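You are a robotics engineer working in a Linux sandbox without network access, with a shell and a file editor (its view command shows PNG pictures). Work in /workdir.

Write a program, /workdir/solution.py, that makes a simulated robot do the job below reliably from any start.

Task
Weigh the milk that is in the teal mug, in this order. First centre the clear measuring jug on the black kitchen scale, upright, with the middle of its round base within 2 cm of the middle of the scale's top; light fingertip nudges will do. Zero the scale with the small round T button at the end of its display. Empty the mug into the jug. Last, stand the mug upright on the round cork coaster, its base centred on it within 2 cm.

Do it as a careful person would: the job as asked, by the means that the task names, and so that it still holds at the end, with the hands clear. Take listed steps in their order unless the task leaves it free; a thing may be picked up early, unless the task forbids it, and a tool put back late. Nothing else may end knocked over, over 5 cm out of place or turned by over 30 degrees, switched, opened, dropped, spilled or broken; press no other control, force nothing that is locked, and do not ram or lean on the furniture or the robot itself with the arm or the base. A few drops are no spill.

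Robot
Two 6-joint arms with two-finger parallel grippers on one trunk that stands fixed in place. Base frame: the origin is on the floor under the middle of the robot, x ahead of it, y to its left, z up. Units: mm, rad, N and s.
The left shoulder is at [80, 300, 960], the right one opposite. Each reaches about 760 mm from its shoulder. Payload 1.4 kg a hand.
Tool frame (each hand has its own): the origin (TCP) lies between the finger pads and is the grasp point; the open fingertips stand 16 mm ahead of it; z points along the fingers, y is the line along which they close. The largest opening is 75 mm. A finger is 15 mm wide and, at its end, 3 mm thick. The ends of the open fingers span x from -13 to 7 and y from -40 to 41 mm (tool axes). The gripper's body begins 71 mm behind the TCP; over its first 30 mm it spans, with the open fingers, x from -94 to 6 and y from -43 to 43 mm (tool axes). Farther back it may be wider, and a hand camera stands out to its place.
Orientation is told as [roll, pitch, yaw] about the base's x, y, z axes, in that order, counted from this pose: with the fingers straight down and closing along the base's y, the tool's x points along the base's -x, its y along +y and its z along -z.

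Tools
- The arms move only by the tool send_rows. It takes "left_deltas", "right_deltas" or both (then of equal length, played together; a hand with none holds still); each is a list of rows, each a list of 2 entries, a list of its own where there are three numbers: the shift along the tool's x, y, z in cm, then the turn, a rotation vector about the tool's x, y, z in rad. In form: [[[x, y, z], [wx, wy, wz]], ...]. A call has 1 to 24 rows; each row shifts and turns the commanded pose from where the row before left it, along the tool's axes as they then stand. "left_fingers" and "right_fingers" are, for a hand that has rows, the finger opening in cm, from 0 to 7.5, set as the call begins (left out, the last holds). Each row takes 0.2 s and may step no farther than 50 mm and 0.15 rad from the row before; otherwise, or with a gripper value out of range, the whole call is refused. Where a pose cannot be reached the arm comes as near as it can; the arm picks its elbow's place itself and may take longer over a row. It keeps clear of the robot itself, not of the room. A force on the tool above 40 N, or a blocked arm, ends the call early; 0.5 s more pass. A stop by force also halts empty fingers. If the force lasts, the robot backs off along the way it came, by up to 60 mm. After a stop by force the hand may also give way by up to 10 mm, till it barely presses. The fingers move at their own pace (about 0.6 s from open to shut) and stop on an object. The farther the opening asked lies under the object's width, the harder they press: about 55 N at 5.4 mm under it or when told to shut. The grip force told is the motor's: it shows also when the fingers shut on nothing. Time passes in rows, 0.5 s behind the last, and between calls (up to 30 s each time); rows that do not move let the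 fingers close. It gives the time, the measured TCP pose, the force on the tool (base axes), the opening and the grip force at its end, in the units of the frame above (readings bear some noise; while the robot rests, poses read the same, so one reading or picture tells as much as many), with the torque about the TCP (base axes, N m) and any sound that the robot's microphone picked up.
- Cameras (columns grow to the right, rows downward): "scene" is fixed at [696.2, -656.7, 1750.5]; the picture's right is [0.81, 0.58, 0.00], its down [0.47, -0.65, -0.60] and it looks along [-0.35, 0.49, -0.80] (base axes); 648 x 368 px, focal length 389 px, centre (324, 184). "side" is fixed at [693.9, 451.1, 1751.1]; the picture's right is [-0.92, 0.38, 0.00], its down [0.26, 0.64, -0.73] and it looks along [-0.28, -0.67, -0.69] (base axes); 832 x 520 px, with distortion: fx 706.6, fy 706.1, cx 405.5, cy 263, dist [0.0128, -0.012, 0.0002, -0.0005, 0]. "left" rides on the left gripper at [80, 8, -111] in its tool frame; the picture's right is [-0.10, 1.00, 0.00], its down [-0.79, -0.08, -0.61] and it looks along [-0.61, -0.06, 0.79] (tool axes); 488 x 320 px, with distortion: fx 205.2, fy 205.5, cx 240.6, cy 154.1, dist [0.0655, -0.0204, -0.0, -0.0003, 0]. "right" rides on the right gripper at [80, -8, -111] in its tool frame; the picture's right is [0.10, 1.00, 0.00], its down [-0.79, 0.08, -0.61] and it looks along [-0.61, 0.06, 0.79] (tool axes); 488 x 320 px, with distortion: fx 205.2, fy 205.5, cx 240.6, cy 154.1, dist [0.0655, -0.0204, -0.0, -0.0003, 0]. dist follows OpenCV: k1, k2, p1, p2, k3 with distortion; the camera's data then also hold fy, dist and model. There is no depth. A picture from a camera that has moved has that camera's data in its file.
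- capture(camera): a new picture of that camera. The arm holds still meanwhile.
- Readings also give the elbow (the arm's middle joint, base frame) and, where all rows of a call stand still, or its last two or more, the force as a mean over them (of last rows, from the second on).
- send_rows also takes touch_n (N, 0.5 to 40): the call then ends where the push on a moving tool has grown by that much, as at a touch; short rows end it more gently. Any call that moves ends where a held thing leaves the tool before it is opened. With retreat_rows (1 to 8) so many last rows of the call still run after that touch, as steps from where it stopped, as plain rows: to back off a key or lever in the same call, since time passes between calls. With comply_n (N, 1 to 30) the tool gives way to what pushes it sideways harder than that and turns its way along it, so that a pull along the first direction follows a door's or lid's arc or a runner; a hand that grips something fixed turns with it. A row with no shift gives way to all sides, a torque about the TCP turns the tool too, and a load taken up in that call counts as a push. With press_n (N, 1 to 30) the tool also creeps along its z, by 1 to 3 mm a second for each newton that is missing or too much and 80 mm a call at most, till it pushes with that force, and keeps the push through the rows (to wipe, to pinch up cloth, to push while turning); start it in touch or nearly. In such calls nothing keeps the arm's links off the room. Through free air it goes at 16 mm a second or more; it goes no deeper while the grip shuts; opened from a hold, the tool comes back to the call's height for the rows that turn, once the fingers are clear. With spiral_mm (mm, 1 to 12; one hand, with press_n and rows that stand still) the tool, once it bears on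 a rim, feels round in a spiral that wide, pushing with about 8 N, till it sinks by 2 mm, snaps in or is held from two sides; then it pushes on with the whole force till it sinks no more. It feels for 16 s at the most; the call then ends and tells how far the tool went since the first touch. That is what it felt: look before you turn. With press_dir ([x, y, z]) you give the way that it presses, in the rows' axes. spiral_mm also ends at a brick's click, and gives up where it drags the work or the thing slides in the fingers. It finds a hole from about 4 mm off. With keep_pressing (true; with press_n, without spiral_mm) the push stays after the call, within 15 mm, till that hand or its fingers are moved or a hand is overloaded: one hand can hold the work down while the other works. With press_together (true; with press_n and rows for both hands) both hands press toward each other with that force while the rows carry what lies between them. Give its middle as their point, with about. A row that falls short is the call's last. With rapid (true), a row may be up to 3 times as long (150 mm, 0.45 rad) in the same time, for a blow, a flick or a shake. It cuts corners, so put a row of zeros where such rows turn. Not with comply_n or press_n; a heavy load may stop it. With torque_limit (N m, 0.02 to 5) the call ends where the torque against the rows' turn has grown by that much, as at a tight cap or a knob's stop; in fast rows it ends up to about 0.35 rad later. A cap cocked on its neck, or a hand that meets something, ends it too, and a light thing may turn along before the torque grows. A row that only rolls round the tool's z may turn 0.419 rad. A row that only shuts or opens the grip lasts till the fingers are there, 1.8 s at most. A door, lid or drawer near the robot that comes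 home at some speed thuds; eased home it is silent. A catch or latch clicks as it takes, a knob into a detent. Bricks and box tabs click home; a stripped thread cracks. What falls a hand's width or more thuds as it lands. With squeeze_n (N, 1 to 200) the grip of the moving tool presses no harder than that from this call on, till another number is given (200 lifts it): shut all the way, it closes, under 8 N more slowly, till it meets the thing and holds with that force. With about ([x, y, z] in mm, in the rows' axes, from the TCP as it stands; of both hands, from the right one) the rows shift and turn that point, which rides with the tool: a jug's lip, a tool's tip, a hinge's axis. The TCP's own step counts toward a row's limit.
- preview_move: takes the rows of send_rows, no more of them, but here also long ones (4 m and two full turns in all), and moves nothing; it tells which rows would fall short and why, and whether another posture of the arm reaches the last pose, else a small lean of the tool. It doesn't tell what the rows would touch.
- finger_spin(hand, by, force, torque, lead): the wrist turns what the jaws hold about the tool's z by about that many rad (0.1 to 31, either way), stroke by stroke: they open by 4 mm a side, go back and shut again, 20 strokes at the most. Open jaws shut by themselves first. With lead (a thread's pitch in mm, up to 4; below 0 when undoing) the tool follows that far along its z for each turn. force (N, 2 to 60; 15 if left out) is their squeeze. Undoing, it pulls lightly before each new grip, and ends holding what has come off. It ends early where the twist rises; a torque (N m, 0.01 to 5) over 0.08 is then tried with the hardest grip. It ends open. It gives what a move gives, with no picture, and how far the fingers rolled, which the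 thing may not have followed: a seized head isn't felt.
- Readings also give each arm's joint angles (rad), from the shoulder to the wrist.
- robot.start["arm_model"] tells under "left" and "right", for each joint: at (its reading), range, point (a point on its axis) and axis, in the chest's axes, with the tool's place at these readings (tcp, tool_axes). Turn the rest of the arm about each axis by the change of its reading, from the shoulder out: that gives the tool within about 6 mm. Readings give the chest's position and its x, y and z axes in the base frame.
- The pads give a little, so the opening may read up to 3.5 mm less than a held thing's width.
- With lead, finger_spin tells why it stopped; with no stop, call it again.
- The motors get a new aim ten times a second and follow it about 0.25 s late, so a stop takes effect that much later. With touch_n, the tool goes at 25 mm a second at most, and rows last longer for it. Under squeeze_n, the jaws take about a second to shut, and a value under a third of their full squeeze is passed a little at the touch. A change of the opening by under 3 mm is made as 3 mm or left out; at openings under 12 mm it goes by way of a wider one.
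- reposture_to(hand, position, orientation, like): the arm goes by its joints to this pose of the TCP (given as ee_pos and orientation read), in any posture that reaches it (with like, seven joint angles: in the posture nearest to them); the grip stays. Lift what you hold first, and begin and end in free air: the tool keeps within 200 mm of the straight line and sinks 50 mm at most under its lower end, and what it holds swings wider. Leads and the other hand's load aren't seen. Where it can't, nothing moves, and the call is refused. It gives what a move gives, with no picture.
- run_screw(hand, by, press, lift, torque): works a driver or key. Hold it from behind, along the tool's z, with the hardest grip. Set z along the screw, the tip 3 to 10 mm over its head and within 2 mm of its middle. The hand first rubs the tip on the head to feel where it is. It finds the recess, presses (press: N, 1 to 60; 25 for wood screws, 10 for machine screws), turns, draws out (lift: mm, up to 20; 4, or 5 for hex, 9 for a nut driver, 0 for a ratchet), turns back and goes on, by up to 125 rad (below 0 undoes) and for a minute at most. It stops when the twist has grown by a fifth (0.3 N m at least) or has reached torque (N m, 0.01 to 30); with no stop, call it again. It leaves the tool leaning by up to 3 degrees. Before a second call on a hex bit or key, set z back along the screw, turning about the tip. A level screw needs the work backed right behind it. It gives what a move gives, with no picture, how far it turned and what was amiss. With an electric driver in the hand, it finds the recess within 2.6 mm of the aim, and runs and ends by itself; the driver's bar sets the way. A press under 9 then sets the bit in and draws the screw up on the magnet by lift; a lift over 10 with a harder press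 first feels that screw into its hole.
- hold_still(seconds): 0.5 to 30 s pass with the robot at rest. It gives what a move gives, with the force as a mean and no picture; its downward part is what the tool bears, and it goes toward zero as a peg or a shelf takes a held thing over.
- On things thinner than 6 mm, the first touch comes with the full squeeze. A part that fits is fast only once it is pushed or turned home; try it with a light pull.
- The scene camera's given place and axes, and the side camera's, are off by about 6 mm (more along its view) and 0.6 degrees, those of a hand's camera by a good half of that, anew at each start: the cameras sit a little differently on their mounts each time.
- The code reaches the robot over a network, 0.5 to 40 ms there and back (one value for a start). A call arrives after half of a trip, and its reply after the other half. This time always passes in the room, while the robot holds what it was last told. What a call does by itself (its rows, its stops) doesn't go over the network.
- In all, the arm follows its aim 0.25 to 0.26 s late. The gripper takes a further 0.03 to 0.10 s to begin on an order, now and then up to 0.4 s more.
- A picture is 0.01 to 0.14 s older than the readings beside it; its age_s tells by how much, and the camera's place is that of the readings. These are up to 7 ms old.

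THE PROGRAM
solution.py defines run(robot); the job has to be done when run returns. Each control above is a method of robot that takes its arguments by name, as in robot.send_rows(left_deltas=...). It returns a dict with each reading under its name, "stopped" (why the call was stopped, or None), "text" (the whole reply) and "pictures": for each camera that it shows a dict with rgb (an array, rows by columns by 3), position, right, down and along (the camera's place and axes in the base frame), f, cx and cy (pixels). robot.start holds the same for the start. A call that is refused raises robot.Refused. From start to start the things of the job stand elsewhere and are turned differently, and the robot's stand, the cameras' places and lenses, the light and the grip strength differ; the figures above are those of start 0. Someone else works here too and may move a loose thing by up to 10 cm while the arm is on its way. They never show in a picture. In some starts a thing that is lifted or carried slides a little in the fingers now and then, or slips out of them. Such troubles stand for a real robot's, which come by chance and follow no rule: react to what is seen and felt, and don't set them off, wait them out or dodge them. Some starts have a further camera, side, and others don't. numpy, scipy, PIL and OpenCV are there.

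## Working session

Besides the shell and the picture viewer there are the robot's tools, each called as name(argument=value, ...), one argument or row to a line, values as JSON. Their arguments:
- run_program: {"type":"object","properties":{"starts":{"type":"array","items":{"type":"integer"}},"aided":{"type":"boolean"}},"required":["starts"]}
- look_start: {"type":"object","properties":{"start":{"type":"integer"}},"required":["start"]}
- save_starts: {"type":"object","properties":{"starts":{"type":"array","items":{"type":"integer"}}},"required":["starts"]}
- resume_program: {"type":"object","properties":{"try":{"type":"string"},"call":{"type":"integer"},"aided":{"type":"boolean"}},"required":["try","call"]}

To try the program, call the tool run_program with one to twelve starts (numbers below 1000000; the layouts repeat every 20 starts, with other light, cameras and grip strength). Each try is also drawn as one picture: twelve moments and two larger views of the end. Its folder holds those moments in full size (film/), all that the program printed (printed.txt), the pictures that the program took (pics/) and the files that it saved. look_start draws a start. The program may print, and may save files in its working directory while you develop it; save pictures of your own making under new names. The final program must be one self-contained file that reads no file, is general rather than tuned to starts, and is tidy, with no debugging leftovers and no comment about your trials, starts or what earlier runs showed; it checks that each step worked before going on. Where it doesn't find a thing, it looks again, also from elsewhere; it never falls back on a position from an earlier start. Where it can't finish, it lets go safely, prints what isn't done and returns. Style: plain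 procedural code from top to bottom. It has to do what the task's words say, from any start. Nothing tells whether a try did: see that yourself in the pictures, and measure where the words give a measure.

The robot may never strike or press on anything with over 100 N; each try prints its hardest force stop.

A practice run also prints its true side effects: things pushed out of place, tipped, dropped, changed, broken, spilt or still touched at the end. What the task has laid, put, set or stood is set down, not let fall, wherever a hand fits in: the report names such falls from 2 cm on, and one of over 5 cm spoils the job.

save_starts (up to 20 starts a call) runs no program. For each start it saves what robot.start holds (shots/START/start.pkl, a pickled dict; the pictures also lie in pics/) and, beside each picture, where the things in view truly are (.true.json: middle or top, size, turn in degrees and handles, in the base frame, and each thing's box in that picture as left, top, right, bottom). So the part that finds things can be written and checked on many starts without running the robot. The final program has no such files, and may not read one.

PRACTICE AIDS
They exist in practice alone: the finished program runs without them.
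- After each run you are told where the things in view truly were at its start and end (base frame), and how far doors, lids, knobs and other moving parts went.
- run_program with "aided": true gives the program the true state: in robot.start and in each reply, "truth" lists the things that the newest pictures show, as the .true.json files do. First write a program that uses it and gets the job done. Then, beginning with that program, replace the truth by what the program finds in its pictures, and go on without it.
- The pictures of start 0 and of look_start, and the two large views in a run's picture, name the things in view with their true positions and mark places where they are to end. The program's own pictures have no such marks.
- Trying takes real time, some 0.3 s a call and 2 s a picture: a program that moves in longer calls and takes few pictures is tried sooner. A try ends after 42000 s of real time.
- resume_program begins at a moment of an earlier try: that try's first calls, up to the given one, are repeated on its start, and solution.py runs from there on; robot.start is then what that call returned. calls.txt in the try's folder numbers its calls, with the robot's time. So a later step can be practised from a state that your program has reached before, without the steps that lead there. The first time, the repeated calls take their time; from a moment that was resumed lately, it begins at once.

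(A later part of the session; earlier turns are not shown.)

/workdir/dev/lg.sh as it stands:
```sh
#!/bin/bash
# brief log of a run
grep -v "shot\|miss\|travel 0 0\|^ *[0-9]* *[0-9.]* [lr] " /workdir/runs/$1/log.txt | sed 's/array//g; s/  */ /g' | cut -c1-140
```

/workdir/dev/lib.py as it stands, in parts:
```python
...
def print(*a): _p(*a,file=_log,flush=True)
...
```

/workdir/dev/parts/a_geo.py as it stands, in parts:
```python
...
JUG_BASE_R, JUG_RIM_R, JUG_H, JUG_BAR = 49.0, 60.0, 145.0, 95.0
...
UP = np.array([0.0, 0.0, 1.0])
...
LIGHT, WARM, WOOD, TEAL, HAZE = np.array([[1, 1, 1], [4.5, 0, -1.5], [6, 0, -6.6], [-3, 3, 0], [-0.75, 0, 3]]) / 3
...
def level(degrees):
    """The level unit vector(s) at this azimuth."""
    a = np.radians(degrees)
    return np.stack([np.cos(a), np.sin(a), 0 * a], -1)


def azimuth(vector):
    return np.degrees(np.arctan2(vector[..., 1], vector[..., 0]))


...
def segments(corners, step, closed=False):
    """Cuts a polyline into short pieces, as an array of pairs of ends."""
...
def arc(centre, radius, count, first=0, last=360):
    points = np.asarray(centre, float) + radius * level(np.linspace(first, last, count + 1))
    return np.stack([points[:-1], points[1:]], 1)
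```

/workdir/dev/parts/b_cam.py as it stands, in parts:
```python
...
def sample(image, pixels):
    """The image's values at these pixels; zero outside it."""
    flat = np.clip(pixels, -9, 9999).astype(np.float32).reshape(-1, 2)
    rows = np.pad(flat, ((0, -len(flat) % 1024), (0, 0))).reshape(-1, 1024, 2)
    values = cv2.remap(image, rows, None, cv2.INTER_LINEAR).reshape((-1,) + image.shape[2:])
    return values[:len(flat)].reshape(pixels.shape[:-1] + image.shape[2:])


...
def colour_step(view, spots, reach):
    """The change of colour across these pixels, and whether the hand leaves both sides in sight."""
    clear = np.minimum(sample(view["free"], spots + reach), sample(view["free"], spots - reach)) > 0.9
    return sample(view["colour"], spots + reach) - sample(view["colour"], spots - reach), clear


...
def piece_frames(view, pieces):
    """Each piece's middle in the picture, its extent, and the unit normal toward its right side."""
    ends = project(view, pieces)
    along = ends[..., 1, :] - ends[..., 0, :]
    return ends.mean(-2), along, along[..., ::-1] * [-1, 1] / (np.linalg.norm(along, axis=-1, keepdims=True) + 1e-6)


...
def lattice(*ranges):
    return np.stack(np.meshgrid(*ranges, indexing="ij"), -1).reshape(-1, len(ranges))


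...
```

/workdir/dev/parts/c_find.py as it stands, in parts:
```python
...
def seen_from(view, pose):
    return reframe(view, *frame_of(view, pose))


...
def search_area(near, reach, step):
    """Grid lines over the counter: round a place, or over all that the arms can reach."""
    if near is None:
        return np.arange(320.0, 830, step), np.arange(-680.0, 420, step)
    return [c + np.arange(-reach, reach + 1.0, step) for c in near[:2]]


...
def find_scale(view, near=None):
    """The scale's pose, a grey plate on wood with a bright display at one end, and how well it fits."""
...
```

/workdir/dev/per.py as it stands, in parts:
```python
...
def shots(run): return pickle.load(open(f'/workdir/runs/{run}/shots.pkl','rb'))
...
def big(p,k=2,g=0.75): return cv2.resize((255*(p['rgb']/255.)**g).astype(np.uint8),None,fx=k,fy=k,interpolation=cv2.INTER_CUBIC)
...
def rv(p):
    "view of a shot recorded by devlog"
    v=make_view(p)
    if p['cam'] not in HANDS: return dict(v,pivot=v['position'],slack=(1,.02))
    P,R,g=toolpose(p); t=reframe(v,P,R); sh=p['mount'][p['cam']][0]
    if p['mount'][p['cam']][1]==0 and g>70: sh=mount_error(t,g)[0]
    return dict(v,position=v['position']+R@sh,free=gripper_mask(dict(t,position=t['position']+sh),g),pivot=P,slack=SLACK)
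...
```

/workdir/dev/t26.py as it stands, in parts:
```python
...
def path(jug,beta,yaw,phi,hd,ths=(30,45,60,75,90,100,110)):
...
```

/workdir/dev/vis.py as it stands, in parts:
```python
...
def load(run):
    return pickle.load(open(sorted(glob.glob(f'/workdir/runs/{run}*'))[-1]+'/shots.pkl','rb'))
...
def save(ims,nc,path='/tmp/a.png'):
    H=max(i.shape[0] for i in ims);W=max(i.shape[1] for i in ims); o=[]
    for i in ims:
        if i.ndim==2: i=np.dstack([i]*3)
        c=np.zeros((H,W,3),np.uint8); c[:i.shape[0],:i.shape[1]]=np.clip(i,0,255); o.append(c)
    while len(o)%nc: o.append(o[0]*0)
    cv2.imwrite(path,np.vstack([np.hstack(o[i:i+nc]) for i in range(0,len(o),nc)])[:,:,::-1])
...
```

run_program(
  starts=[6,8,15,10],
  aided=true,
)

```text
start 6: the program ran to its end; ended at 142 s after 120 calls; force stops 0; side effects: lake mug is still touched; picture: runs/011_start6/film.png
truly, at the start (base frame, mm): measuring jug middle [688.0, -30.0, 1010.0], turned 90.0 degrees; kitchen scale middle [650.0, 0.0, 929.0], turned -90.0 degrees; kitchen scale tare button middle [564.0, -55.0, 939.0], slid to -0.0 (shut 0.0, open 2.0); mug middle [630.0, -314.0, 968.0], turned 90.0 degrees; coaster middle [509.0, -360.0, 923.0], turned 5.0 degrees; baking cabinet drawer middle [732.0, 435.0, 774.0], slid to 0.0 (shut 0.0, open 385.0)
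truly, at the end (base frame, mm): measuring jug middle [650.0, 15.0, 1010.0], turned 71.0 degrees; kitchen scale middle [650.0, 0.0, 929.0], turned -90.0 degrees; kitchen scale tare button middle [564.0, -55.0, 939.0], slid to -0.0 (shut 0.0, open 2.0); mug middle [408.0, -353.0, 1053.0], turned 173.0 degrees; coaster middle [509.0, -360.0, 923.0], turned 5.0 degrees; sponge middle [810.0, 110.0, 934.0]; jerky pouch middle [615.0, -655.0, 1020.0], turned -180.0 degrees; mints pouch middle [600.0, -700.0, 1017.0], turned -180.0 degrees; wooden catch-all bowl middle [615.0, -700.0, 970.0], turned 90.0 degrees
truly, parts that move: kitchen scale tare button slides from 0 (shut) to 2 (open) mm: -0 at the start, -0 to 1.8 on the way, -0 at the end; baking cabinet drawer slides from 0 (shut) to 385 (open) mm: 0 at the start, 0 to 0 on the way, 0 at the end; linen cabinet top drawer slides from 0 (shut) to 385 (open) mm: 0 at the start, 0 to 0 on the way, 0 at the end
Not done: stand the mug on the coaster (the coaster is not to be found within reach).

start 8: the program ran to its end; ended at 130 s after 106 calls; force stops 0; side effects: none; picture: runs/011_start8/film.png
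truly, at the start (base frame, mm): measuring jug middle [538.0, -30.0, 1010.0], turned 90.0 degrees; kitchen scale middle [500.0, 0.0, 929.0], turned -90.0 degrees; kitchen scale tare button middle [414.0, -55.0, 939.0], slid to -0.0 (shut 0.0, open 2.0); mug middle [598.0, -197.0, 968.0], turned 90.0 degrees; coaster middle [483.0, -403.0, 923.0], turned 96.0 degrees; jerky pouch middle [465.0, -655.0, 1020.0], turned -180.0 degrees; mints pouch middle [450.0, -700.0, 1017.0], turned -180.0 degrees; wooden catch-all bowl middle [465.0, -700.0, 970.0], turned 90.0 degrees; trail mix pouch middle [485.0, -745.0, 1035.0], turned -180.0 degrees; baking cabinet drawer middle [582.0, 435.0, 774.0], slid to 0.0 (shut 0.0, open 385.0); sponge middle [660.0, 110.0, 934.0]; linen cabinet top drawer middle [582.0, -410.0, 774.0], slid to 0.0 (shut 0.0, open 385.0)
truly, at the end (base frame, mm): measuring jug middle [497.0, 11.0, 1010.0], turned 97.0 degrees; kitchen scale middle [500.0, 0.0, 929.0], turned -90.0 degrees; kitchen scale tare button middle [414.0, -55.0, 939.0], slid to -0.0 (shut 0.0, open 2.0); mug middle [497.0, -390.0, 975.0], turned 168.0 degrees; coaster middle [483.0, -403.0, 923.0], turned 96.0 degrees; jerky pouch middle [465.0, -655.0, 1020.0], turned -180.0 degrees; mints pouch middle [450.0, -700.0, 1017.0], turned -180.0 degrees; linen cabinet top drawer middle [582.0, -410.0, 774.0], slid to 0.0 (shut 0.0, open 385.0); wooden catch-all bowl middle [465.0, -700.0, 970.0], turned 90.0 degrees; sponge middle [660.0, 110.0, 934.0]; trail mix pouch middle [485.0, -745.0, 1035.0], turned -180.0 degrees
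truly, parts that move: kitchen scale tare button slides from 0 (shut) to 2 (open) mm: -0 at the start, -0 to 1.3 on the way, -0 at the end; baking cabinet drawer slides from 0 (shut) to 385 (open) mm: 0 at the start, 0 to 0 on the way, 0 at the end; linen cabinet top drawer slides from 0 (shut) to 385 (open) mm: 0 at the start, 0 to 0 on the way, 0 at the end

start 15: the program ran to its end; ended at 168 s after 148 calls; force stops 0; side effects: lake mug is still touched; picture: runs/011_start15/film.png
truly, at the start (base frame, mm): measuring jug middle [538.0, -180.0, 1010.0], turned 90.0 degrees; kitchen scale middle [500.0, -150.0, 929.0], turned -90.0 degrees; kitchen scale tare button middle [414.0, -205.0, 939.0], slid to -0.0 (shut 0.0, open 2.0); mug middle [540.0, -464.0, 968.0], turned 90.0 degrees; coaster middle [396.0, -468.0, 923.0], turned -121.0 degrees; baking cabinet drawer middle [582.0, 285.0, 774.0], slid to 0.0 (shut 0.0, open 385.0); jerky pouch middle [465.0, -805.0, 1020.0], turned -180.0 degrees; mints pouch middle [450.0, -850.0, 1017.0], turned -180.0 degrees; linen cabinet top drawer middle [582.0, -560.0, 774.0], slid to 0.0 (shut 0.0, open 385.0)
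truly, at the end (base frame, mm): measuring jug middle [508.0, -122.0, 1010.0], turned 94.0 degrees; kitchen scale middle [500.0, -150.0, 929.0], turned -90.0 degrees; kitchen scale tare button middle [414.0, -205.0, 939.0], slid to -0.0 (shut 0.0, open 2.0); mug middle [316.0, -426.0, 1043.0], turned 156.0 degrees; coaster middle [396.0, -468.0, 923.0], turned -121.0 degrees; sponge middle [660.0, -40.0, 934.0]; jerky pouch middle [465.0, -805.0, 1020.0], turned -180.0 degrees
truly, parts that move: kitchen scale tare button slides from 0 (shut) to 2 (open) mm: -0 at the start, -0 to 1 on the way, -0 at the end; baking cabinet drawer slides from 0 (shut) to 385 (open) mm: 0 at the start, 0 to 0 on the way, 0 at the end; linen cabinet top drawer slides from 0 (shut) to 385 (open) mm: 0 at the start, 0 to 0 on the way, 0 at the end
Not done: stand the mug on the coaster (the coaster is not to be found within reach).

start 10: the program ran to its end; ended at 75 s after 61 calls; force stops 0; side effects: none; picture: runs/011_start10/film.png
truly, at the start (base frame, mm): measuring jug middle [688.0, -30.0, 1010.0], turned 90.0 degrees; kitchen scale middle [650.0, 0.0, 929.0], turned -90.0 degrees; kitchen scale tare button middle [564.0, -55.0, 939.0], slid to -0.0 (shut 0.0, open 2.0); mug middle [700.0, -359.0, 968.0], turned 90.0 degrees; coaster middle [523.0, -317.0, 923.0], turned 133.0 degrees; linen cabinet top drawer middle [732.0, -410.0, 774.0], slid to 0.0 (shut 0.0, open 385.0); baking cabinet drawer middle [732.0, 435.0, 774.0], slid to 0.0 (shut 0.0, open 385.0); jerky pouch middle [615.0, -655.0, 1020.0], turned -180.0 degrees
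truly, at the end (base frame, mm): measuring jug middle [652.0, 14.0, 1010.0], turned 73.0 degrees; kitchen scale middle [650.0, 0.0, 929.0], turned -90.0 degrees; kitchen scale tare button middle [564.0, -55.0, 939.0], slid to -0.0 (shut 0.0, open 2.0); mug middle [687.0, -364.0, 968.0], turned 129.0 degrees; coaster middle [523.0, -317.0, 923.0], turned 133.0 degrees; jerky pouch middle [615.0, -655.0, 1020.0], turned -180.0 degrees; linen cabinet top drawer middle [732.0, -410.0, 774.0], slid to 0.0 (shut 0.0, open 385.0); mints pouch middle [600.0, -700.0, 1017.0], turned -180.0 degrees; wooden catch-all bowl middle [615.0, -700.0, 970.0], turned 90.0 degrees; sponge middle [810.0, 110.0, 934.0]; trail mix pouch middle [635.0, -745.0, 1035.0], turned -180.0 degrees; bowl middle [900.0, -130.0, 951.0], turned 90.0 degrees; candle lid middle [910.0, -645.0, 1028.0], turned -170.0 degrees; jar candle middle [910.0, -645.0, 973.0], turned -170.0 degrees
truly, parts that move: kitchen scale tare button slides from 0 (shut) to 2 (open) mm: -0 at the start, -0 to 0.5 on the way, -0 at the end; linen cabinet top drawer slides from 0 (shut) to 385 (open) mm: 0 at the start, 0 to 0 on the way, 0 at the end; baking cabinet drawer slides from 0 (shut) to 385 (open) mm: 0 at the start, 0 to 0 on the way, 0 at the end
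Not done: empty the mug into the jug; stand the mug on the coaster (the mug cannot be turned so that its handle is within reach).
```

```bash
cd /workdir/dev; for s in 6 8 15 10; do echo == $s; ./lg.sh 011_start$s | grep -v "see scale\|fixed\|see mug\|handle\|heard$" | head -48; done
```

```text
== 6
 see coaster [ 511.8 -365.5 0. -0.2 0. -0. ] 0.42 -true [ 2.8 -5.5 -0.2]
 see coaster [343.2 340.6 -0. -0. 0. -0. ] 0.09 -true [-165.8 700.6 -0. ]
 see jug [ 41.6 -45.8 18. ] 0.41 0.36 true (([ 38., -45.]), 90.0, 0)
## slide jug call 10
 jug yaw 88.65 az 45 pitch 15.7
 see jug [ 41.6 -46.7 18. ] 0.43 0.37 true (([ 38., -45.]), 90.0, 0)
 see jug [ 42.4 -52.4 18. ] 0.42 0.37 true (([ 38.9, -52.4]), 74.0, 0)
 see jug [ 0.5 1.3 18. ] 0.4 0.31 true (([-2.1, -0.4]), 74.0, 0)
 see jug [ 1.7 -0.9 18. ] 0.44 0.33 true (([-2.1, -0.4]), 74.0, 0)
## tare call 35
 !! None [('heard', 'click')]
 heard click
## take mug call 43
 mug yaw 92.0 true (([ 630. , -333.5, 920. ]), 90.0, 0)
## turn mug call 45
 plan -40.0 -1 28 70.0
 mug yaw 90.0 true (([ 630. , -333.5, 920. ]), 90.0, 0)
 turned (([ 631.4, -331.3, 919. ]), 161.0, 1)
## take mug call 58
 mug yaw 159.0 true (([ 632.4, -330.3, 920. ]), 161.0, 0)
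 mug yaw 159.0 true (([ 632.4, -330.3, 920. ]), 161.0, 0)
 lifted (([ 629.3, -329.7, 951. ]), 160.0, 2)
 mug offset [ 0.5 0. -0. 2. -0.1 1.7] 0.72 0.44
## pour call 72
 see jug [ 0.9 0.8 18. ] 0.43 0.32 true (([-2.1, -0.4]), 74.0, 0)
 pour [ 1.8 7.3 20. 105. ]
 travel 0 40
 mug offset [-5.6 -1.2 0. -0.9 0.5 -0.7] 0.63 0.6
 mug offset [17.8 5.9 0. -1.4 1.1 -0.7] 0.75 0.61
 error [-13.8 -13.1 -0.5]
 mug offset [13.2 -4. -0. 13.8 2.1 -0.1] 0.93 0.81
 error [-17. 3.3 8.5]
 mug offset [16.6 5.9 -0. 5.5 -1.3 -0.3] 0.93 0.95
 error [-14.6 -9.7 5.5]
 see jug [ 1.7 -0. 18. ] 0.42 0.32 true (([-2.1, -0.4]), 74.0, 0)
 error [-20.2 -5.5 -0.2]
 true lip [ 7.1 -29.3 95.9] tilt 31 true-believed [-9.5 1.6 6.7] jug true-believed [-0. 6.1 9.1]
## tip call 83
 true lip [13.4 -7.6 68.3] tilt 46 true-believed [-11.4 -0.7 3.3] jug true-believed [-0. 6.1 9.1]
 true lip [-4.8 -1.7 33.8] tilt 111 true-believed [-17.4 -2.3 6.1] jug true-believed [-0. 6.1 9.1]
 true lip [-4.7 -1.8 33.7] tilt 111 true-believed [-17. -1.8 5.5] jug true-believed [-0. 6.1 9.1]
 mug offset [ 5.7 -0.5 0. 0.5 0.1 -1.9] 0.65 0.55
## stand call 90
 travel 0 40
 see coaster [ 600.4 -456.4 -0. 1.9 -2.1 2.7] 0.17 -true [ 85. -101.5 -4.2]
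 see coaster [ 511.8 -365.4 0. -0.1 0. -0. ] 0.39 -true [ 2.9 -5.4 -0.1]
 see coaster [358. 364.7 0. -0. -0. -0. ] 0.11 -true [-151. 724.7 -0. ]
 see coaster [ 595.5 -465.6 0. 4.1 -0.3 2.3] 0.17 -true [ 81. -106.4 -3.9]
== 8
 see coaster [ 485.9 -401.5 0. -0.3 -0. -0. ] 0.57 -true [ 2.9 1.5 -0.4]
 see coaster [ 480.1 -421.3 -0. 0.1 -0. 0. ] 0.46 -true [ -3. -18.3 0.1]
 see jug [ 39.9 -50.8 18. ] 0.39 0.34 true (([ 38., -45.]), 90.0, 0)
## slide jug call 8
 jug yaw 89.89 az 45 pitch 38.12
 see jug [ 39.9 -50.8 18. ] 0.39 0.33 true (([ 38., -45.]), 90.0, 0)
 see jug [ 52.5 -43.4 18. ] 0.41 0.34 true (([ 48.8, -45.9]), 97.0, 2)
 see jug [ 0.9 -0.8 18. ] 0.4 0.32 true (([-3.2, -2.9]), 97.0, 2)
 see jug [ 1.7 -1.7 18. ] 0.41 0.36 true (([-1.2, -3.9]), 97.0, 0)
## tare call 28
 !! None [('heard', 'click')]
 heard click
## take mug call 37
 mug yaw 91.0 true (([ 598. , -216.5, 920. ]), 90.0, 0)
## turn mug call 39
 plan -40.0 -1 42 80.0
 mug yaw 95.0 true (([ 598. , -216.5, 920. ]), 90.0, 0)
 turned (([ 598.3, -214.7, 920. ]), 172.0, 0)
## take mug call 51
 mug yaw 172.0 true (([ 598.3, -214.7, 920. ]), 172.0, 0)
 mug yaw 172.0 true (([ 598.3, -214.7, 920. ]), 172.0, 0)
 lifted (([ 594.3, -212.7, 949. ]), 172.0, 3)
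 mug offset [ 3.6 -0.1 0. -0.8 0.2 0.7] 0.6 0.38
## pour call 67
 see jug [ 0.8 -7.5 18. ] 0.39 0.33 true (([-1.2, -3.9]), 97.0, 0)
 pour [16.3 19.8 60. 90. ]
 travel 0 40
 !! None [('right hand out of reach, approached as far as the arm can', "row 12 (row 12: the arm can't take that pose from this posture; sho
 mug offset [-3.2 -0. -0. -0.9 0.4 -0.4] 0.63 0.66
 mug offset [22.1 10.4 -0. 7.2 0.2 -0.5] 0.38 0.36
 error [ -6.1 -21.9 11.4]
 mug offset [19.6 18.2 0. 9.7 -0.1 -0.9] 0.9 0.95
 error [ 0.1 -22.5 17.1]
 mug offset [ 9.7 14.8 -0. 16.1 0.4 -2.8] 0.93 0.88
 error [ 0.6 -11. 19.5]
 see jug [ 2.5 -2.5 18. ] 0.41 0.35 true (([-1.2, -3.9]), 97.0, 0)
 error [ -7. -18.3 10. ]
 true lip [ 25.5 -33.3 104.2] tilt 31 true-believed [ 0.5 -0. -2.1] jug true-believed [ 1.4 15.6 -10.7]
## tip call 81
 true lip [12.8 -3.7 66.5] tilt 46 true-believed [-1. 1. -2.8] jug true-believed [ 1.4 15.6 -10.7]
 true lip [ 6.1 6. 36.3] tilt 115 true-believed [-3. -0.8 1.3] jug true-believed [ 1.4 15.6 -10.7]
 true lip [ 6.1 6. 35.3] tilt 115 true-believed [-3.1 -0.9 0.7] jug true-believed [ 1.4 15.6 -10.7]
 mug offset [ 2.4 -1.1 0. -0.4 0.4 1.4] 0.65 0.63
## stand call 89
 travel 0 40
 see coaster [ 488.2 -400.2 -0. -0.5 0.3 0.1] 0.48 -true [ 4.9 3.4 -0.9]
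 mug offset [ 0.8 0.7 -0. 2.5 -0.5 -2.4] 0.67 0.5
 see coaster [ 488.3 -399.7 -0. -1.5 0.1 -0.2] 0.42 -true [ 5.8 3.6 -1.2]
== 15
 see coaster [ 401.1 -468.2 0. -0.1 -0. -0. ] 0.38 -true [ 5.1 -0.2 -0.2]
 see coaster [ 386.6 -452.4 0. -0.1 0. -0. ] 0.44 -true [-9.4 15.6 -0.1]
 see jug [ 38.4 -51.7 18. ] 0.4 0.39 true (([ 38., -45.]), 90.0, 0)
## slide jug call 8
 jug yaw 158.16 az 45 pitch 45.52
 see jug [ 36. -50.9 18. ] 0.41 0.39 true (([ 38., -45.]), 90.0, 0)
 see jug [ 46.7 -57.5 18. ] 0.41 0.36 true (([ 48.3, -53. ]), 91.0, 0)
 see jug [ 1.4 3.8 18. ] 0.41 0.37 true (([4.3, 6. ]), 91.0, 0)
 see jug [ 0.5 3.8 18. ] 0.41 0.38 true (([4.3, 6. ]), 91.0, 0)
 see jug [ 7.5 5. 18. ] 0.42 0.36 true (([3.3, 6. ]), 91.0, 0)
## slide jug call 29
 jug yaw 86.14 az 45 pitch 45.21
 see jug [ 6.7 5.8 18. ] 0.41 0.34 true (([3.3, 6. ]), 91.0, 0)
 see jug [20.8 -2.5 18. ] 0.43 0.35 true (([20.9, 1.3]), 101.0, 2)
 see jug [-2.2 -0.5 18. ] 0.41 0.34 true (([-0.1, 4.3]), 101.0, 2)
 see jug [ 4.1 2.5 18. ] 0.42 0.34 true (([-0.2, 1.1]), 97.0, 0)
## tare call 50
 !! None [('heard', 'click')]
 heard click
## take mug call 56
 mug yaw 91.0 true (([ 540. , -483.5, 920. ]), 90.0, 0)
## turn mug call 58
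 plan -40.0 -1 35 70.0
 mug yaw 91.0 true (([ 540. , -483.5, 920. ]), 90.0, 0)
 turned (([ 539.6, -479.7, 920. ]), 163.0, 0)
 !! None [('right hand out of reach, approached as far as the arm can', "row 1 (row 1: the arm can't take that pose from this posture; short
 !! None [('right hand out of reach, approached as far as the arm can', "row 3 (row 3: the arm can't take that pose from this posture; short
## take mug call 70
 travel 60 20
 mug yaw 164.0 true (([ 539.6, -480.7, 920. ]), 163.0, 0)
 mug yaw 164.0 true (([ 539.6, -480.7, 920. ]), 163.0, 0)
 lifted (([ 537.9, -483.7, 956. ]), 166.0, 1)
 mug offset [ 2.9 -0.5 0. 0.7 -1.6 1.3] 0.58 0.31
## pour call 86
 see jug [ 4.2 2.5 18. ] 0.41 0.34 true (([-0.2, 1.1]), 97.0, 0)
 pour [ 8.6 11.1 50. 90. ]
 travel 0 40
 mug offset [-2.1 -0.7 -0. -0.7 1.4 0. ] 0.67 0.61
 mug offset [-10.2 17. 0. -2.7 0.1 -1.6] 0.58 0.57
 error [19.3 -3.5 4.6]
 mug offset [-3.3 20.4 0. 10.9 -0.2 -1. ] 0.95 0.94
 error [12. -5.8 18.6]
 see jug [ 4.2 2.5 18. ] 0.4 0.32 true (([-0.2, 1.1]), 97.0, 0)
 error [3.9 3.8 2.7]
 true lip [ 38. -15. 99.6] tilt 32 true-believed [ 0.2 2.1 -0.2] jug true-believed [-12.6 -2.3 -2.7]
## tip call 99
 true lip [16.8 -7.8 71.5] tilt 47 true-believed [0.6 0.6 0.5] jug true-believed [-12.6 -2.3 -2.7]
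 true lip [ 0.2 3.5 26.5] tilt 114 true-believed [-3.2 1.5 4.5] jug true-believed [-12.6 -2.3 -2.7]
== 10
 see coaster [ 519.2 -307. 0. -0.2 0. -0. ] 0.42 -true [-3.8 10.1 -0.2]
 see coaster [ 517.5 -315.1 -0. 0.1 0. 0. ] 0.52 -true [-5.5 1.9 0.1]
 see jug [ 39.1 -50.8 18. ] 0.39 0.35 true (([ 38., -45.]), 90.0, 0)
## slide jug call 10
 jug yaw 92.62 az 45 pitch 15.64
 see jug [ 39.1 -50.8 18. ] 0.4 0.36 true (([ 38., -45.]), 90.0, 0)
 see jug [ 38.3 -56.6 18. ] 0.39 0.35 true (([ 34.4, -56.3]), 72.0, 0)
 see jug [-0.8 1.6 18. ] 0.39 0.29 true (([-2.6, -0.3]), 72.0, 1)
 see jug [ 1.7 -0. 18. ] 0.43 0.37 true (([-2.4, -0.3]), 73.0, 0)
## tare call 35
 !! None [('heard', 'click')]
 heard click
## take mug call 43
 mug yaw 91.0 true (([ 700. , -378.5, 920. ]), 90.0, 0)
## turn mug call 45
 plan -40.0 -1 28 40.0
 mug yaw 91.0 true (([ 700. , -378.5, 920. ]), 90.0, 0)
 turned (([ 699.3, -379.2, 920. ]), 129.0, 0)
## take mug call 59
 mug yaw 125.0 true (([ 699.3, -379.2, 920. ]), 129.0, 0)
## turn mug call 61
```

```bash
cd /workdir/runs; grep -B3 -A4 "out of reach" 011_start8/log.txt | cut -c1-420; grep -B3 -A3 "out of reach" 011_start15/log.txt | cut -c1-420; awk '/## tip/{f=1} f' 011_start15/log.txt | grep -v shot | head -24 | cut -c1-150; cd ../dev; cat > t42.py <<'E'
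from per import *
ims=[]
for r in('011_start6','011_start15'):
    sh=shots(r); L=[i for i,p in enumerate(sh) if p['tag']=='stand' and p['cam']=='right']; print(L)
    ims+=[big(sh[i],1)[::-1,::-1] for i in L[:3]]
    print([(i,p['cam'],p['tag'],p['truth']['measuring jug']['centre'][:2]) for i,p in enumerate(sh) if p['tag'] in('tip','stand')][:7])
save(ims,3)
E
python t42.py
```

```text
   see jug [ 0.8 -7.5 18. ] 0.39 0.33 true (array([-1.2, -3.9]), 97.0, 0)
   pour [16.3 19.8 60.  90. ]
   travel 0 40
   !! None [('right hand out of reach, approached as far as the arm can', "row 12 (row 12: the arm can't take that pose from this posture; short by 7.0 mm and 0.052 rad)")]
   69  84.2 r [ 467.4 -173.7 1234.4] e [ 1.4 -4.8 11.2] [-2.   5.6 -4.6] F [-2.3, -1.2, -3.9] g 9.6 58.9
      miss [ -5.3  -9.4 -58.8] [-21.5  12.4  17.9] sag [  0.8   1.6  22.4   9.3 -28.   -0.7]
   70  85.6 r [ 469.5 -178.  1151.9] e [  9.1  -0.1 -11.4] [-0.4  1.2 -0.4] F [-0.2, 1.1, -4.9] g 9.6 58.9
      miss [-7.4 -5.1 23.7] [  8.9  12.5 -15.9] sag [  2.8  -5.5 -25.7 -12.2 -15.6  17.2]
   66  87.0 r [ 555.6 -506.4 1010.9] e [-2.4  6.3 -2.5] [ 1.1  0.8 -0.3] F [-6.7, 6.2, -4.5] g 7.3 42.2
   67  87.7 r [ 556.4 -509.5 1010.4] e [-4.   9.4 -5.6] [2.1 1.8 0. ] F [-10.7, 11.0, -6.5] g 7.3 41.9
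   turned (array([ 539.6, -479.7,  920. ]), 163.0, 0)
   !! None [('right hand out of reach, approached as far as the arm can', "row 1 (row 1: the arm can't take that pose from this posture; short by 0.0 mm and 0.052 rad)")]
   68  89.5 r [ 556.4 -508.8 1010.3] e [0. 0. 0.] [0. 0. 0.] F [-1.2, 0.9, -1.1] g 36.1 0.1
   !! None [('right hand out of reach, approached as far as the arm can', "row 3 (row 3: the arm can't take that pose from this posture; short by 6.0 mm and 0.0 rad)")]
   69  90.8 r [ 556.5 -510.9 1056.1] e [ 0.1 -2.1 -2.2] [ 1.3  1.3 -0.3] F [-5.8, 4.5, -2.2] g 36.1 0.1
   70  91.9 r [ 472.  -560.6 1050.8] e [ 2.2 -1.8 -7.5] [0.8 0.9 0.2] F [6.9, -9.1, 5.3] g 36.1 0.2
## take mug call 70
## tip call 99
      true lip [16.8 -7.8 71.5] tilt 47 true-believed [0.6 0.6 0.5] jug true-believed [-12.6  -2.3  -2.7]
  100 125.8 r [ 484.  -203.3 1158.6] e [  9.2  -3.3 -29.6] [-0.4  7.3 -0.3] F [1.0, -1.3, 1.5] g 9.5 50.7
      true lip [ 0.2  3.5 26.5] tilt 114 true-believed [-3.2  1.5  4.5] jug true-believed [-12.6  -2.3  -2.7]
      true lip [ 0.2  3.5 26.5] tilt 114 true-believed [-3.   1.3  4.8] jug true-believed [-12.6  -2.3  -2.7]
  103 133.8 r [ 450.  -304.2 1178. ] e [ -2.1  -8.1 -15.3] [-0.3  4.  -1.5] F [-3.7, 3.5, -8.3] g 9.5 50.8
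      miss [ -3.6   1.  -14.2] [1.  9.6 4.7] sag [ -3.7   2.7  12.1 -10.8 -19.6   0.9]
  104 134.6 r [ 446.5 -303.  1169.5] e [-2.4 -8.1 -9.2] [-0.   3.1 -1.2] F [1.3, -2.5, -0.6] g 9.5 50.9
      miss [-0.1 -0.2 -5.7] [ 1.7  3.  -1.5] sag [ -0.8   4.4   6.2  -9.8 -10.    5.6]
   see scale [ 507.7 -149.7    0.3    2.6    0.3   -0.2] 0.9 -true [8.4 1.1 2.7]
   mug offset [ 3.9  0.7 -0.   1.4  0.7 -0.3] 0.68 0.54
## stand call 106
   travel 0 0
  107 139.0 r [ 261.7 -392.9 1053. ] e [ -7.9   1.2 -16. ] [2.4 5.  0.5] F [0.6, -1.5, 1.2] g 9.5 51.3
      miss [ 4.2 -3.5  1. ] [ 9.1 -9.3 -7.6] sag [ -0.8   4.4   6.2  -9.8 -10.    5.6]
  108 139.7 r [ 262.9 -395.8 1050.4] e [ -9.9   2.  -20. ] [2.8 5.9 0.5] F [0.3, 0.4, -0.4] g 9.5 51.4
      miss [ 3.  -0.6  3.6] [ 0.4 -3.6  0.2] sag [ -0.5   4.4  -0.6  -0.7 -19.3  -2. ]
   see coaster [ 447.5 -584.2   -0.     1.9   -4.1    2.3] 0.23 -true [  46.4 -125.2    8.4]
   see coaster [664.5 -29.   -0.    0.1   0.    0. ] 0.34 -true [268.5 439.1   0.1]
   see coaster [ 386.8 -452.4   -0.    -0.     0.    -0. ] 0.39 -true [-9.2 15.6 -0. ]
   see coaster [ 456.3 -586.8   -0.     0.2   -3.9    2.2] 0.24 -true [  55.3 -127.5    6.1]
   travel 0 0
  113 142.6 r [ 384.3 -302.4 1078.1] e [-14.4  -4.9 -27.4] [ 0.7  6.9 -0.4] F [-4.3, -1.3, -9.0] g 9.5 51.0
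      miss [ 5.8  2.6 11. ] [-1.6 -4.8  3.5] sag [ -0.5   4.4  -0.6  -0.7 -19.3  -2. ]
[32, 35, 38, 39, 42, 43, 46, 47, 50, 51]
[(29, 'side', 'tip', [652.0, 14.0]), (30, 'left', 'tip', [650.0, 15.0]), (31, 'right', 'tip', [650.0, 15.0]), (32, 'right', 'stand', [650.0, 15.0]), (33, 'side', 'stand', [650.0, 15.0]), (34, 'scene', 'stand', [650.0, 15.0]), (35, 'right', 'stand', [650.0, 15.0])]
[42, 45, 48, 49, 52, 53, 54, 57, 58, 59, 62, 63, 64]
[(39, 'side', 'tip', [498.0, -134.0]), (40, 'left', 'tip', [498.0, -134.0]), (41, 'right', 'tip', [498.0, -134.0]), (42, 'right', 'stand', [498.0, -134.0]), (43, 'side', 'stand', [498.0, -134.0]), (44, 'scene', 'stand', [498.0, -134.0]), (45, 'right', 'stand', [498.0, -134.0])]
```

View /tmp/a.png

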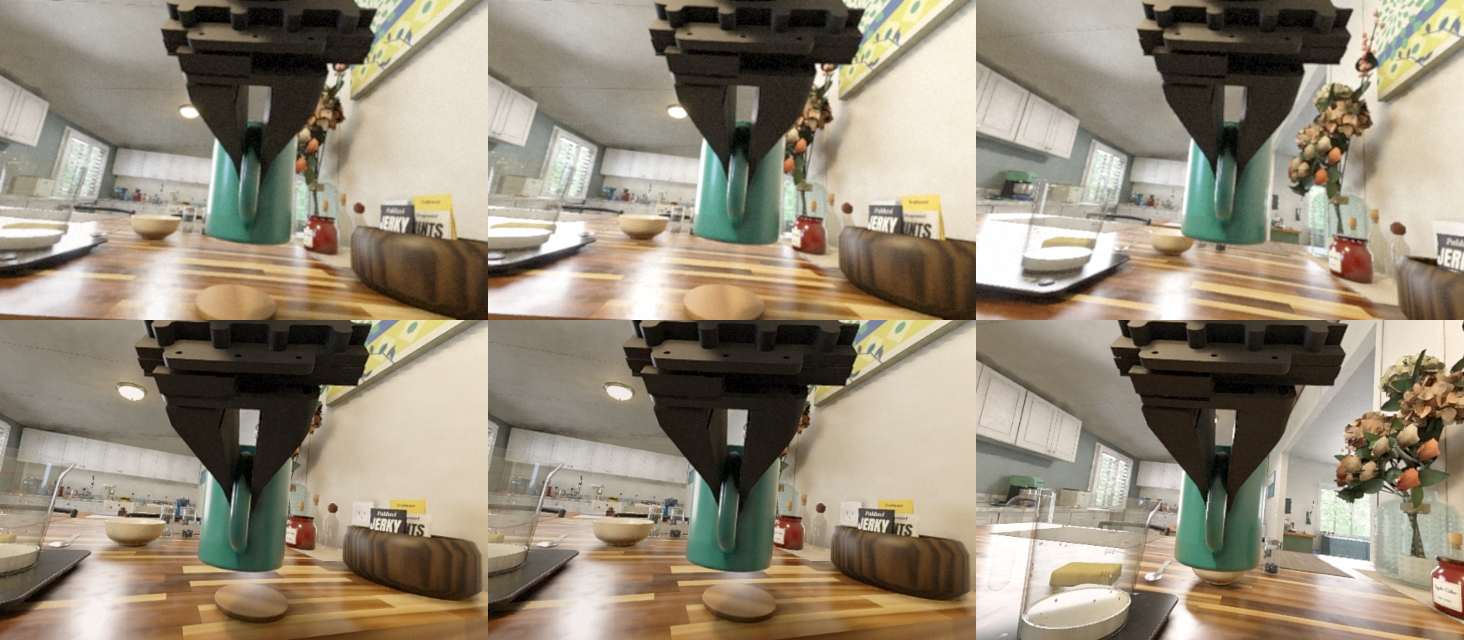

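```bash
cd /workdir/dev; cat > ds.py <<'E'
"cache of observer views in the scale frame, with the true jug offset"
from per import *
import os,sys
def tr(p,n):
    t=p['truth'].get(n)
    if t is None: return None
    c=np.array(t['centre'],float); c[2]=t['foot_top_z'][0]
    return c-{'mug':19.5,'measuring jug':15}.get(n,0)*level(t['yaw']),t['yaw']
def observer(runs):
    out=[]
    for r in runs:
        f=f'/tmp/obs_{r}.pkl'
        if not os.path.exists(f):
            L=[];last=None
            for i,p in enumerate(shots(r)):
                if p['cam']!='left': continue
                sc=tr(p,'kitchen scale')[0]; j,yaw=tr(p,'measuring jug'); key=(tuple((j-sc)[:2].round()),p['tag'],tuple(np.round(np.array(p['read']['right_ee_pos'])/60)))
                if key==last: continue
                last=key; v=rv(p); x,q=find_scale(v,sc); w=seen_from(v,x)
                L.append((r,i,p['tag'],{k:w[k] for k in w if k not in('teal',)},(j-sc)[:2],yaw))
            pickle.dump(L,open(f,'wb'))
        out+=pickle.load(open(f,'rb'))
    return out
if __name__=='__main__': print(len(observer(sys.argv[1:])))
E
export OMP_NUM_THREADS=1; (python ds.py 010_start0 011_start6 011_start10 &  python ds.py 011_start8 011_start15; wait); cat > t43.py <<'E'
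from ds import *
O=observer('010_start0 011_start6 011_start10 011_start8 011_start15'.split())
O+=[('L1',k[0],'L1',v,np.array([38,-45.]),90) for k,v in pickle.load(open('/tmp/sv.pkl','rb')).items() if k[1]=='L1']
def outline(camera,rb=49,rr=60):
    facing, distance = azimuth(camera), np.hypot(*camera[:2])
    half = np.degrees(np.arccos(np.clip((rb + .076 * camera[2]) / distance, 0, 0.9)))
    left, right = ([rb * level(a), rr * level(a) + UP * JUG_H] for a in (facing - half, facing + half))
    return arc(UP*1.5, rb-.5, 24, facing - half, facing + half), segments(left[::-1], 10), segments(right, 10)
def st(view,pieces,half):
    m,_,n=piece_frames(view,pieces); return colour_step(view,m,-half*n)
sg=lambda x,c:x/(abs(x)+c)
def score(view,spots,var):
    parts=outline(view['position']-spots.mean(0)); o=[]
    for k,p in enumerate(parts):
        P=spots[:,None,None]+p
        if var=='pos': s,c=st(view,P,1.3); o.append(sg(np.maximum(s@HAZE,0)*c,10).mean(1))
        elif var=='sg': s,c=st(view,P,1.3); o.append(sg(s@HAZE*c,6).mean(1))
        elif var in('line','mix'):
            if k==0: s,c=st(view,P,1.3); o.append(sg(s@LIGHT*c,6).mean(1))
            else:
                m,_,n=piece_frames(view,P); a,b,d=(sample(view['light'],m+t*n) for t in(-2.2,-.4,1.4)); c=np.minimum(sample(view['free'],m+2*n),sample(view['free'],m-2*n))>.9
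                line=sg((np.minimum(a,d)-b)*c,4).mean(1)
                if var=='mix': s,c=st(view,P,2.2); line=(line+sg(s@HAZE*c,6).mean(1))*.7
                o.append(line)
    return (2*o[0]+o[1]+o[2])/4
for var in('pos','sg','line','mix'):
    E=[];Mg=[]
    for r,i,tg,v,j,yaw in O:
        spots=lattice(*search_area(j,12,1),[18.]); s=score(v,spots,var); E.append(spots[s.argmax()][:2]-j)
        far=max(score(v,(lambda q:q[np.linalg.norm(q[:,:2]-j,axis=1)>20])(lattice(*search_area((cx,cy),45,2.5),[18.])),var).max() for cx in(-90,0,90) for cy in(-90,0,90))
        Mg.append((s.max(),far))
    E=np.array(E);Mg=np.array(Mg); cen=np.array([np.linalg.norm(o[4])<15 for o in O])
    print(var,'centred',E[cen].mean(0),E[cen].std(0),abs(E[cen]).max(0),'off',E[~cen].mean(0),E[~cen].std(0),abs(E[~cen]).max(0),'true min/med %.2f %.2f far med/max %.2f %.2f margin %.2f'%(Mg[:,0].min(),np.median(Mg[:,0]),np.median(Mg[:,1]),Mg[:,1].max(),(Mg[:,0]-Mg[:,1]).min()))
E
python t43.py
```

```text
22
32
pos centred [ 1.8 -1.8] [1.4 2.8] [5. 5.] off [ 1.3 -4. ] [1.5 3.2] [5. 8.] true min/med 0.42 0.49 far med/max 0.39 0.54 margin 0.02
sg centred [1.2 1.2] [1.9 4.9] [5. 7.] off [-1.3 -5.9] [2.2 2. ] [5. 8.] true min/med 0.41 0.53 far med/max 0.45 0.61 margin -0.08
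line centred [ 3.9 -2.9] [1.5 0.7] [5. 4.] off [ 3.7 -4.6] [1.8 0.6] [8. 6.] true min/med 0.35 0.49 far med/max 0.28 0.38 margin 0.07
mix centred [ 4.5 -3.7] [0.8 0.7] [6. 5.] off [ 4.3 -5.5] [1.8 0.9] [8. 7.] true min/med 0.30 0.48 far med/max 0.32 0.45 margin -0.00
```

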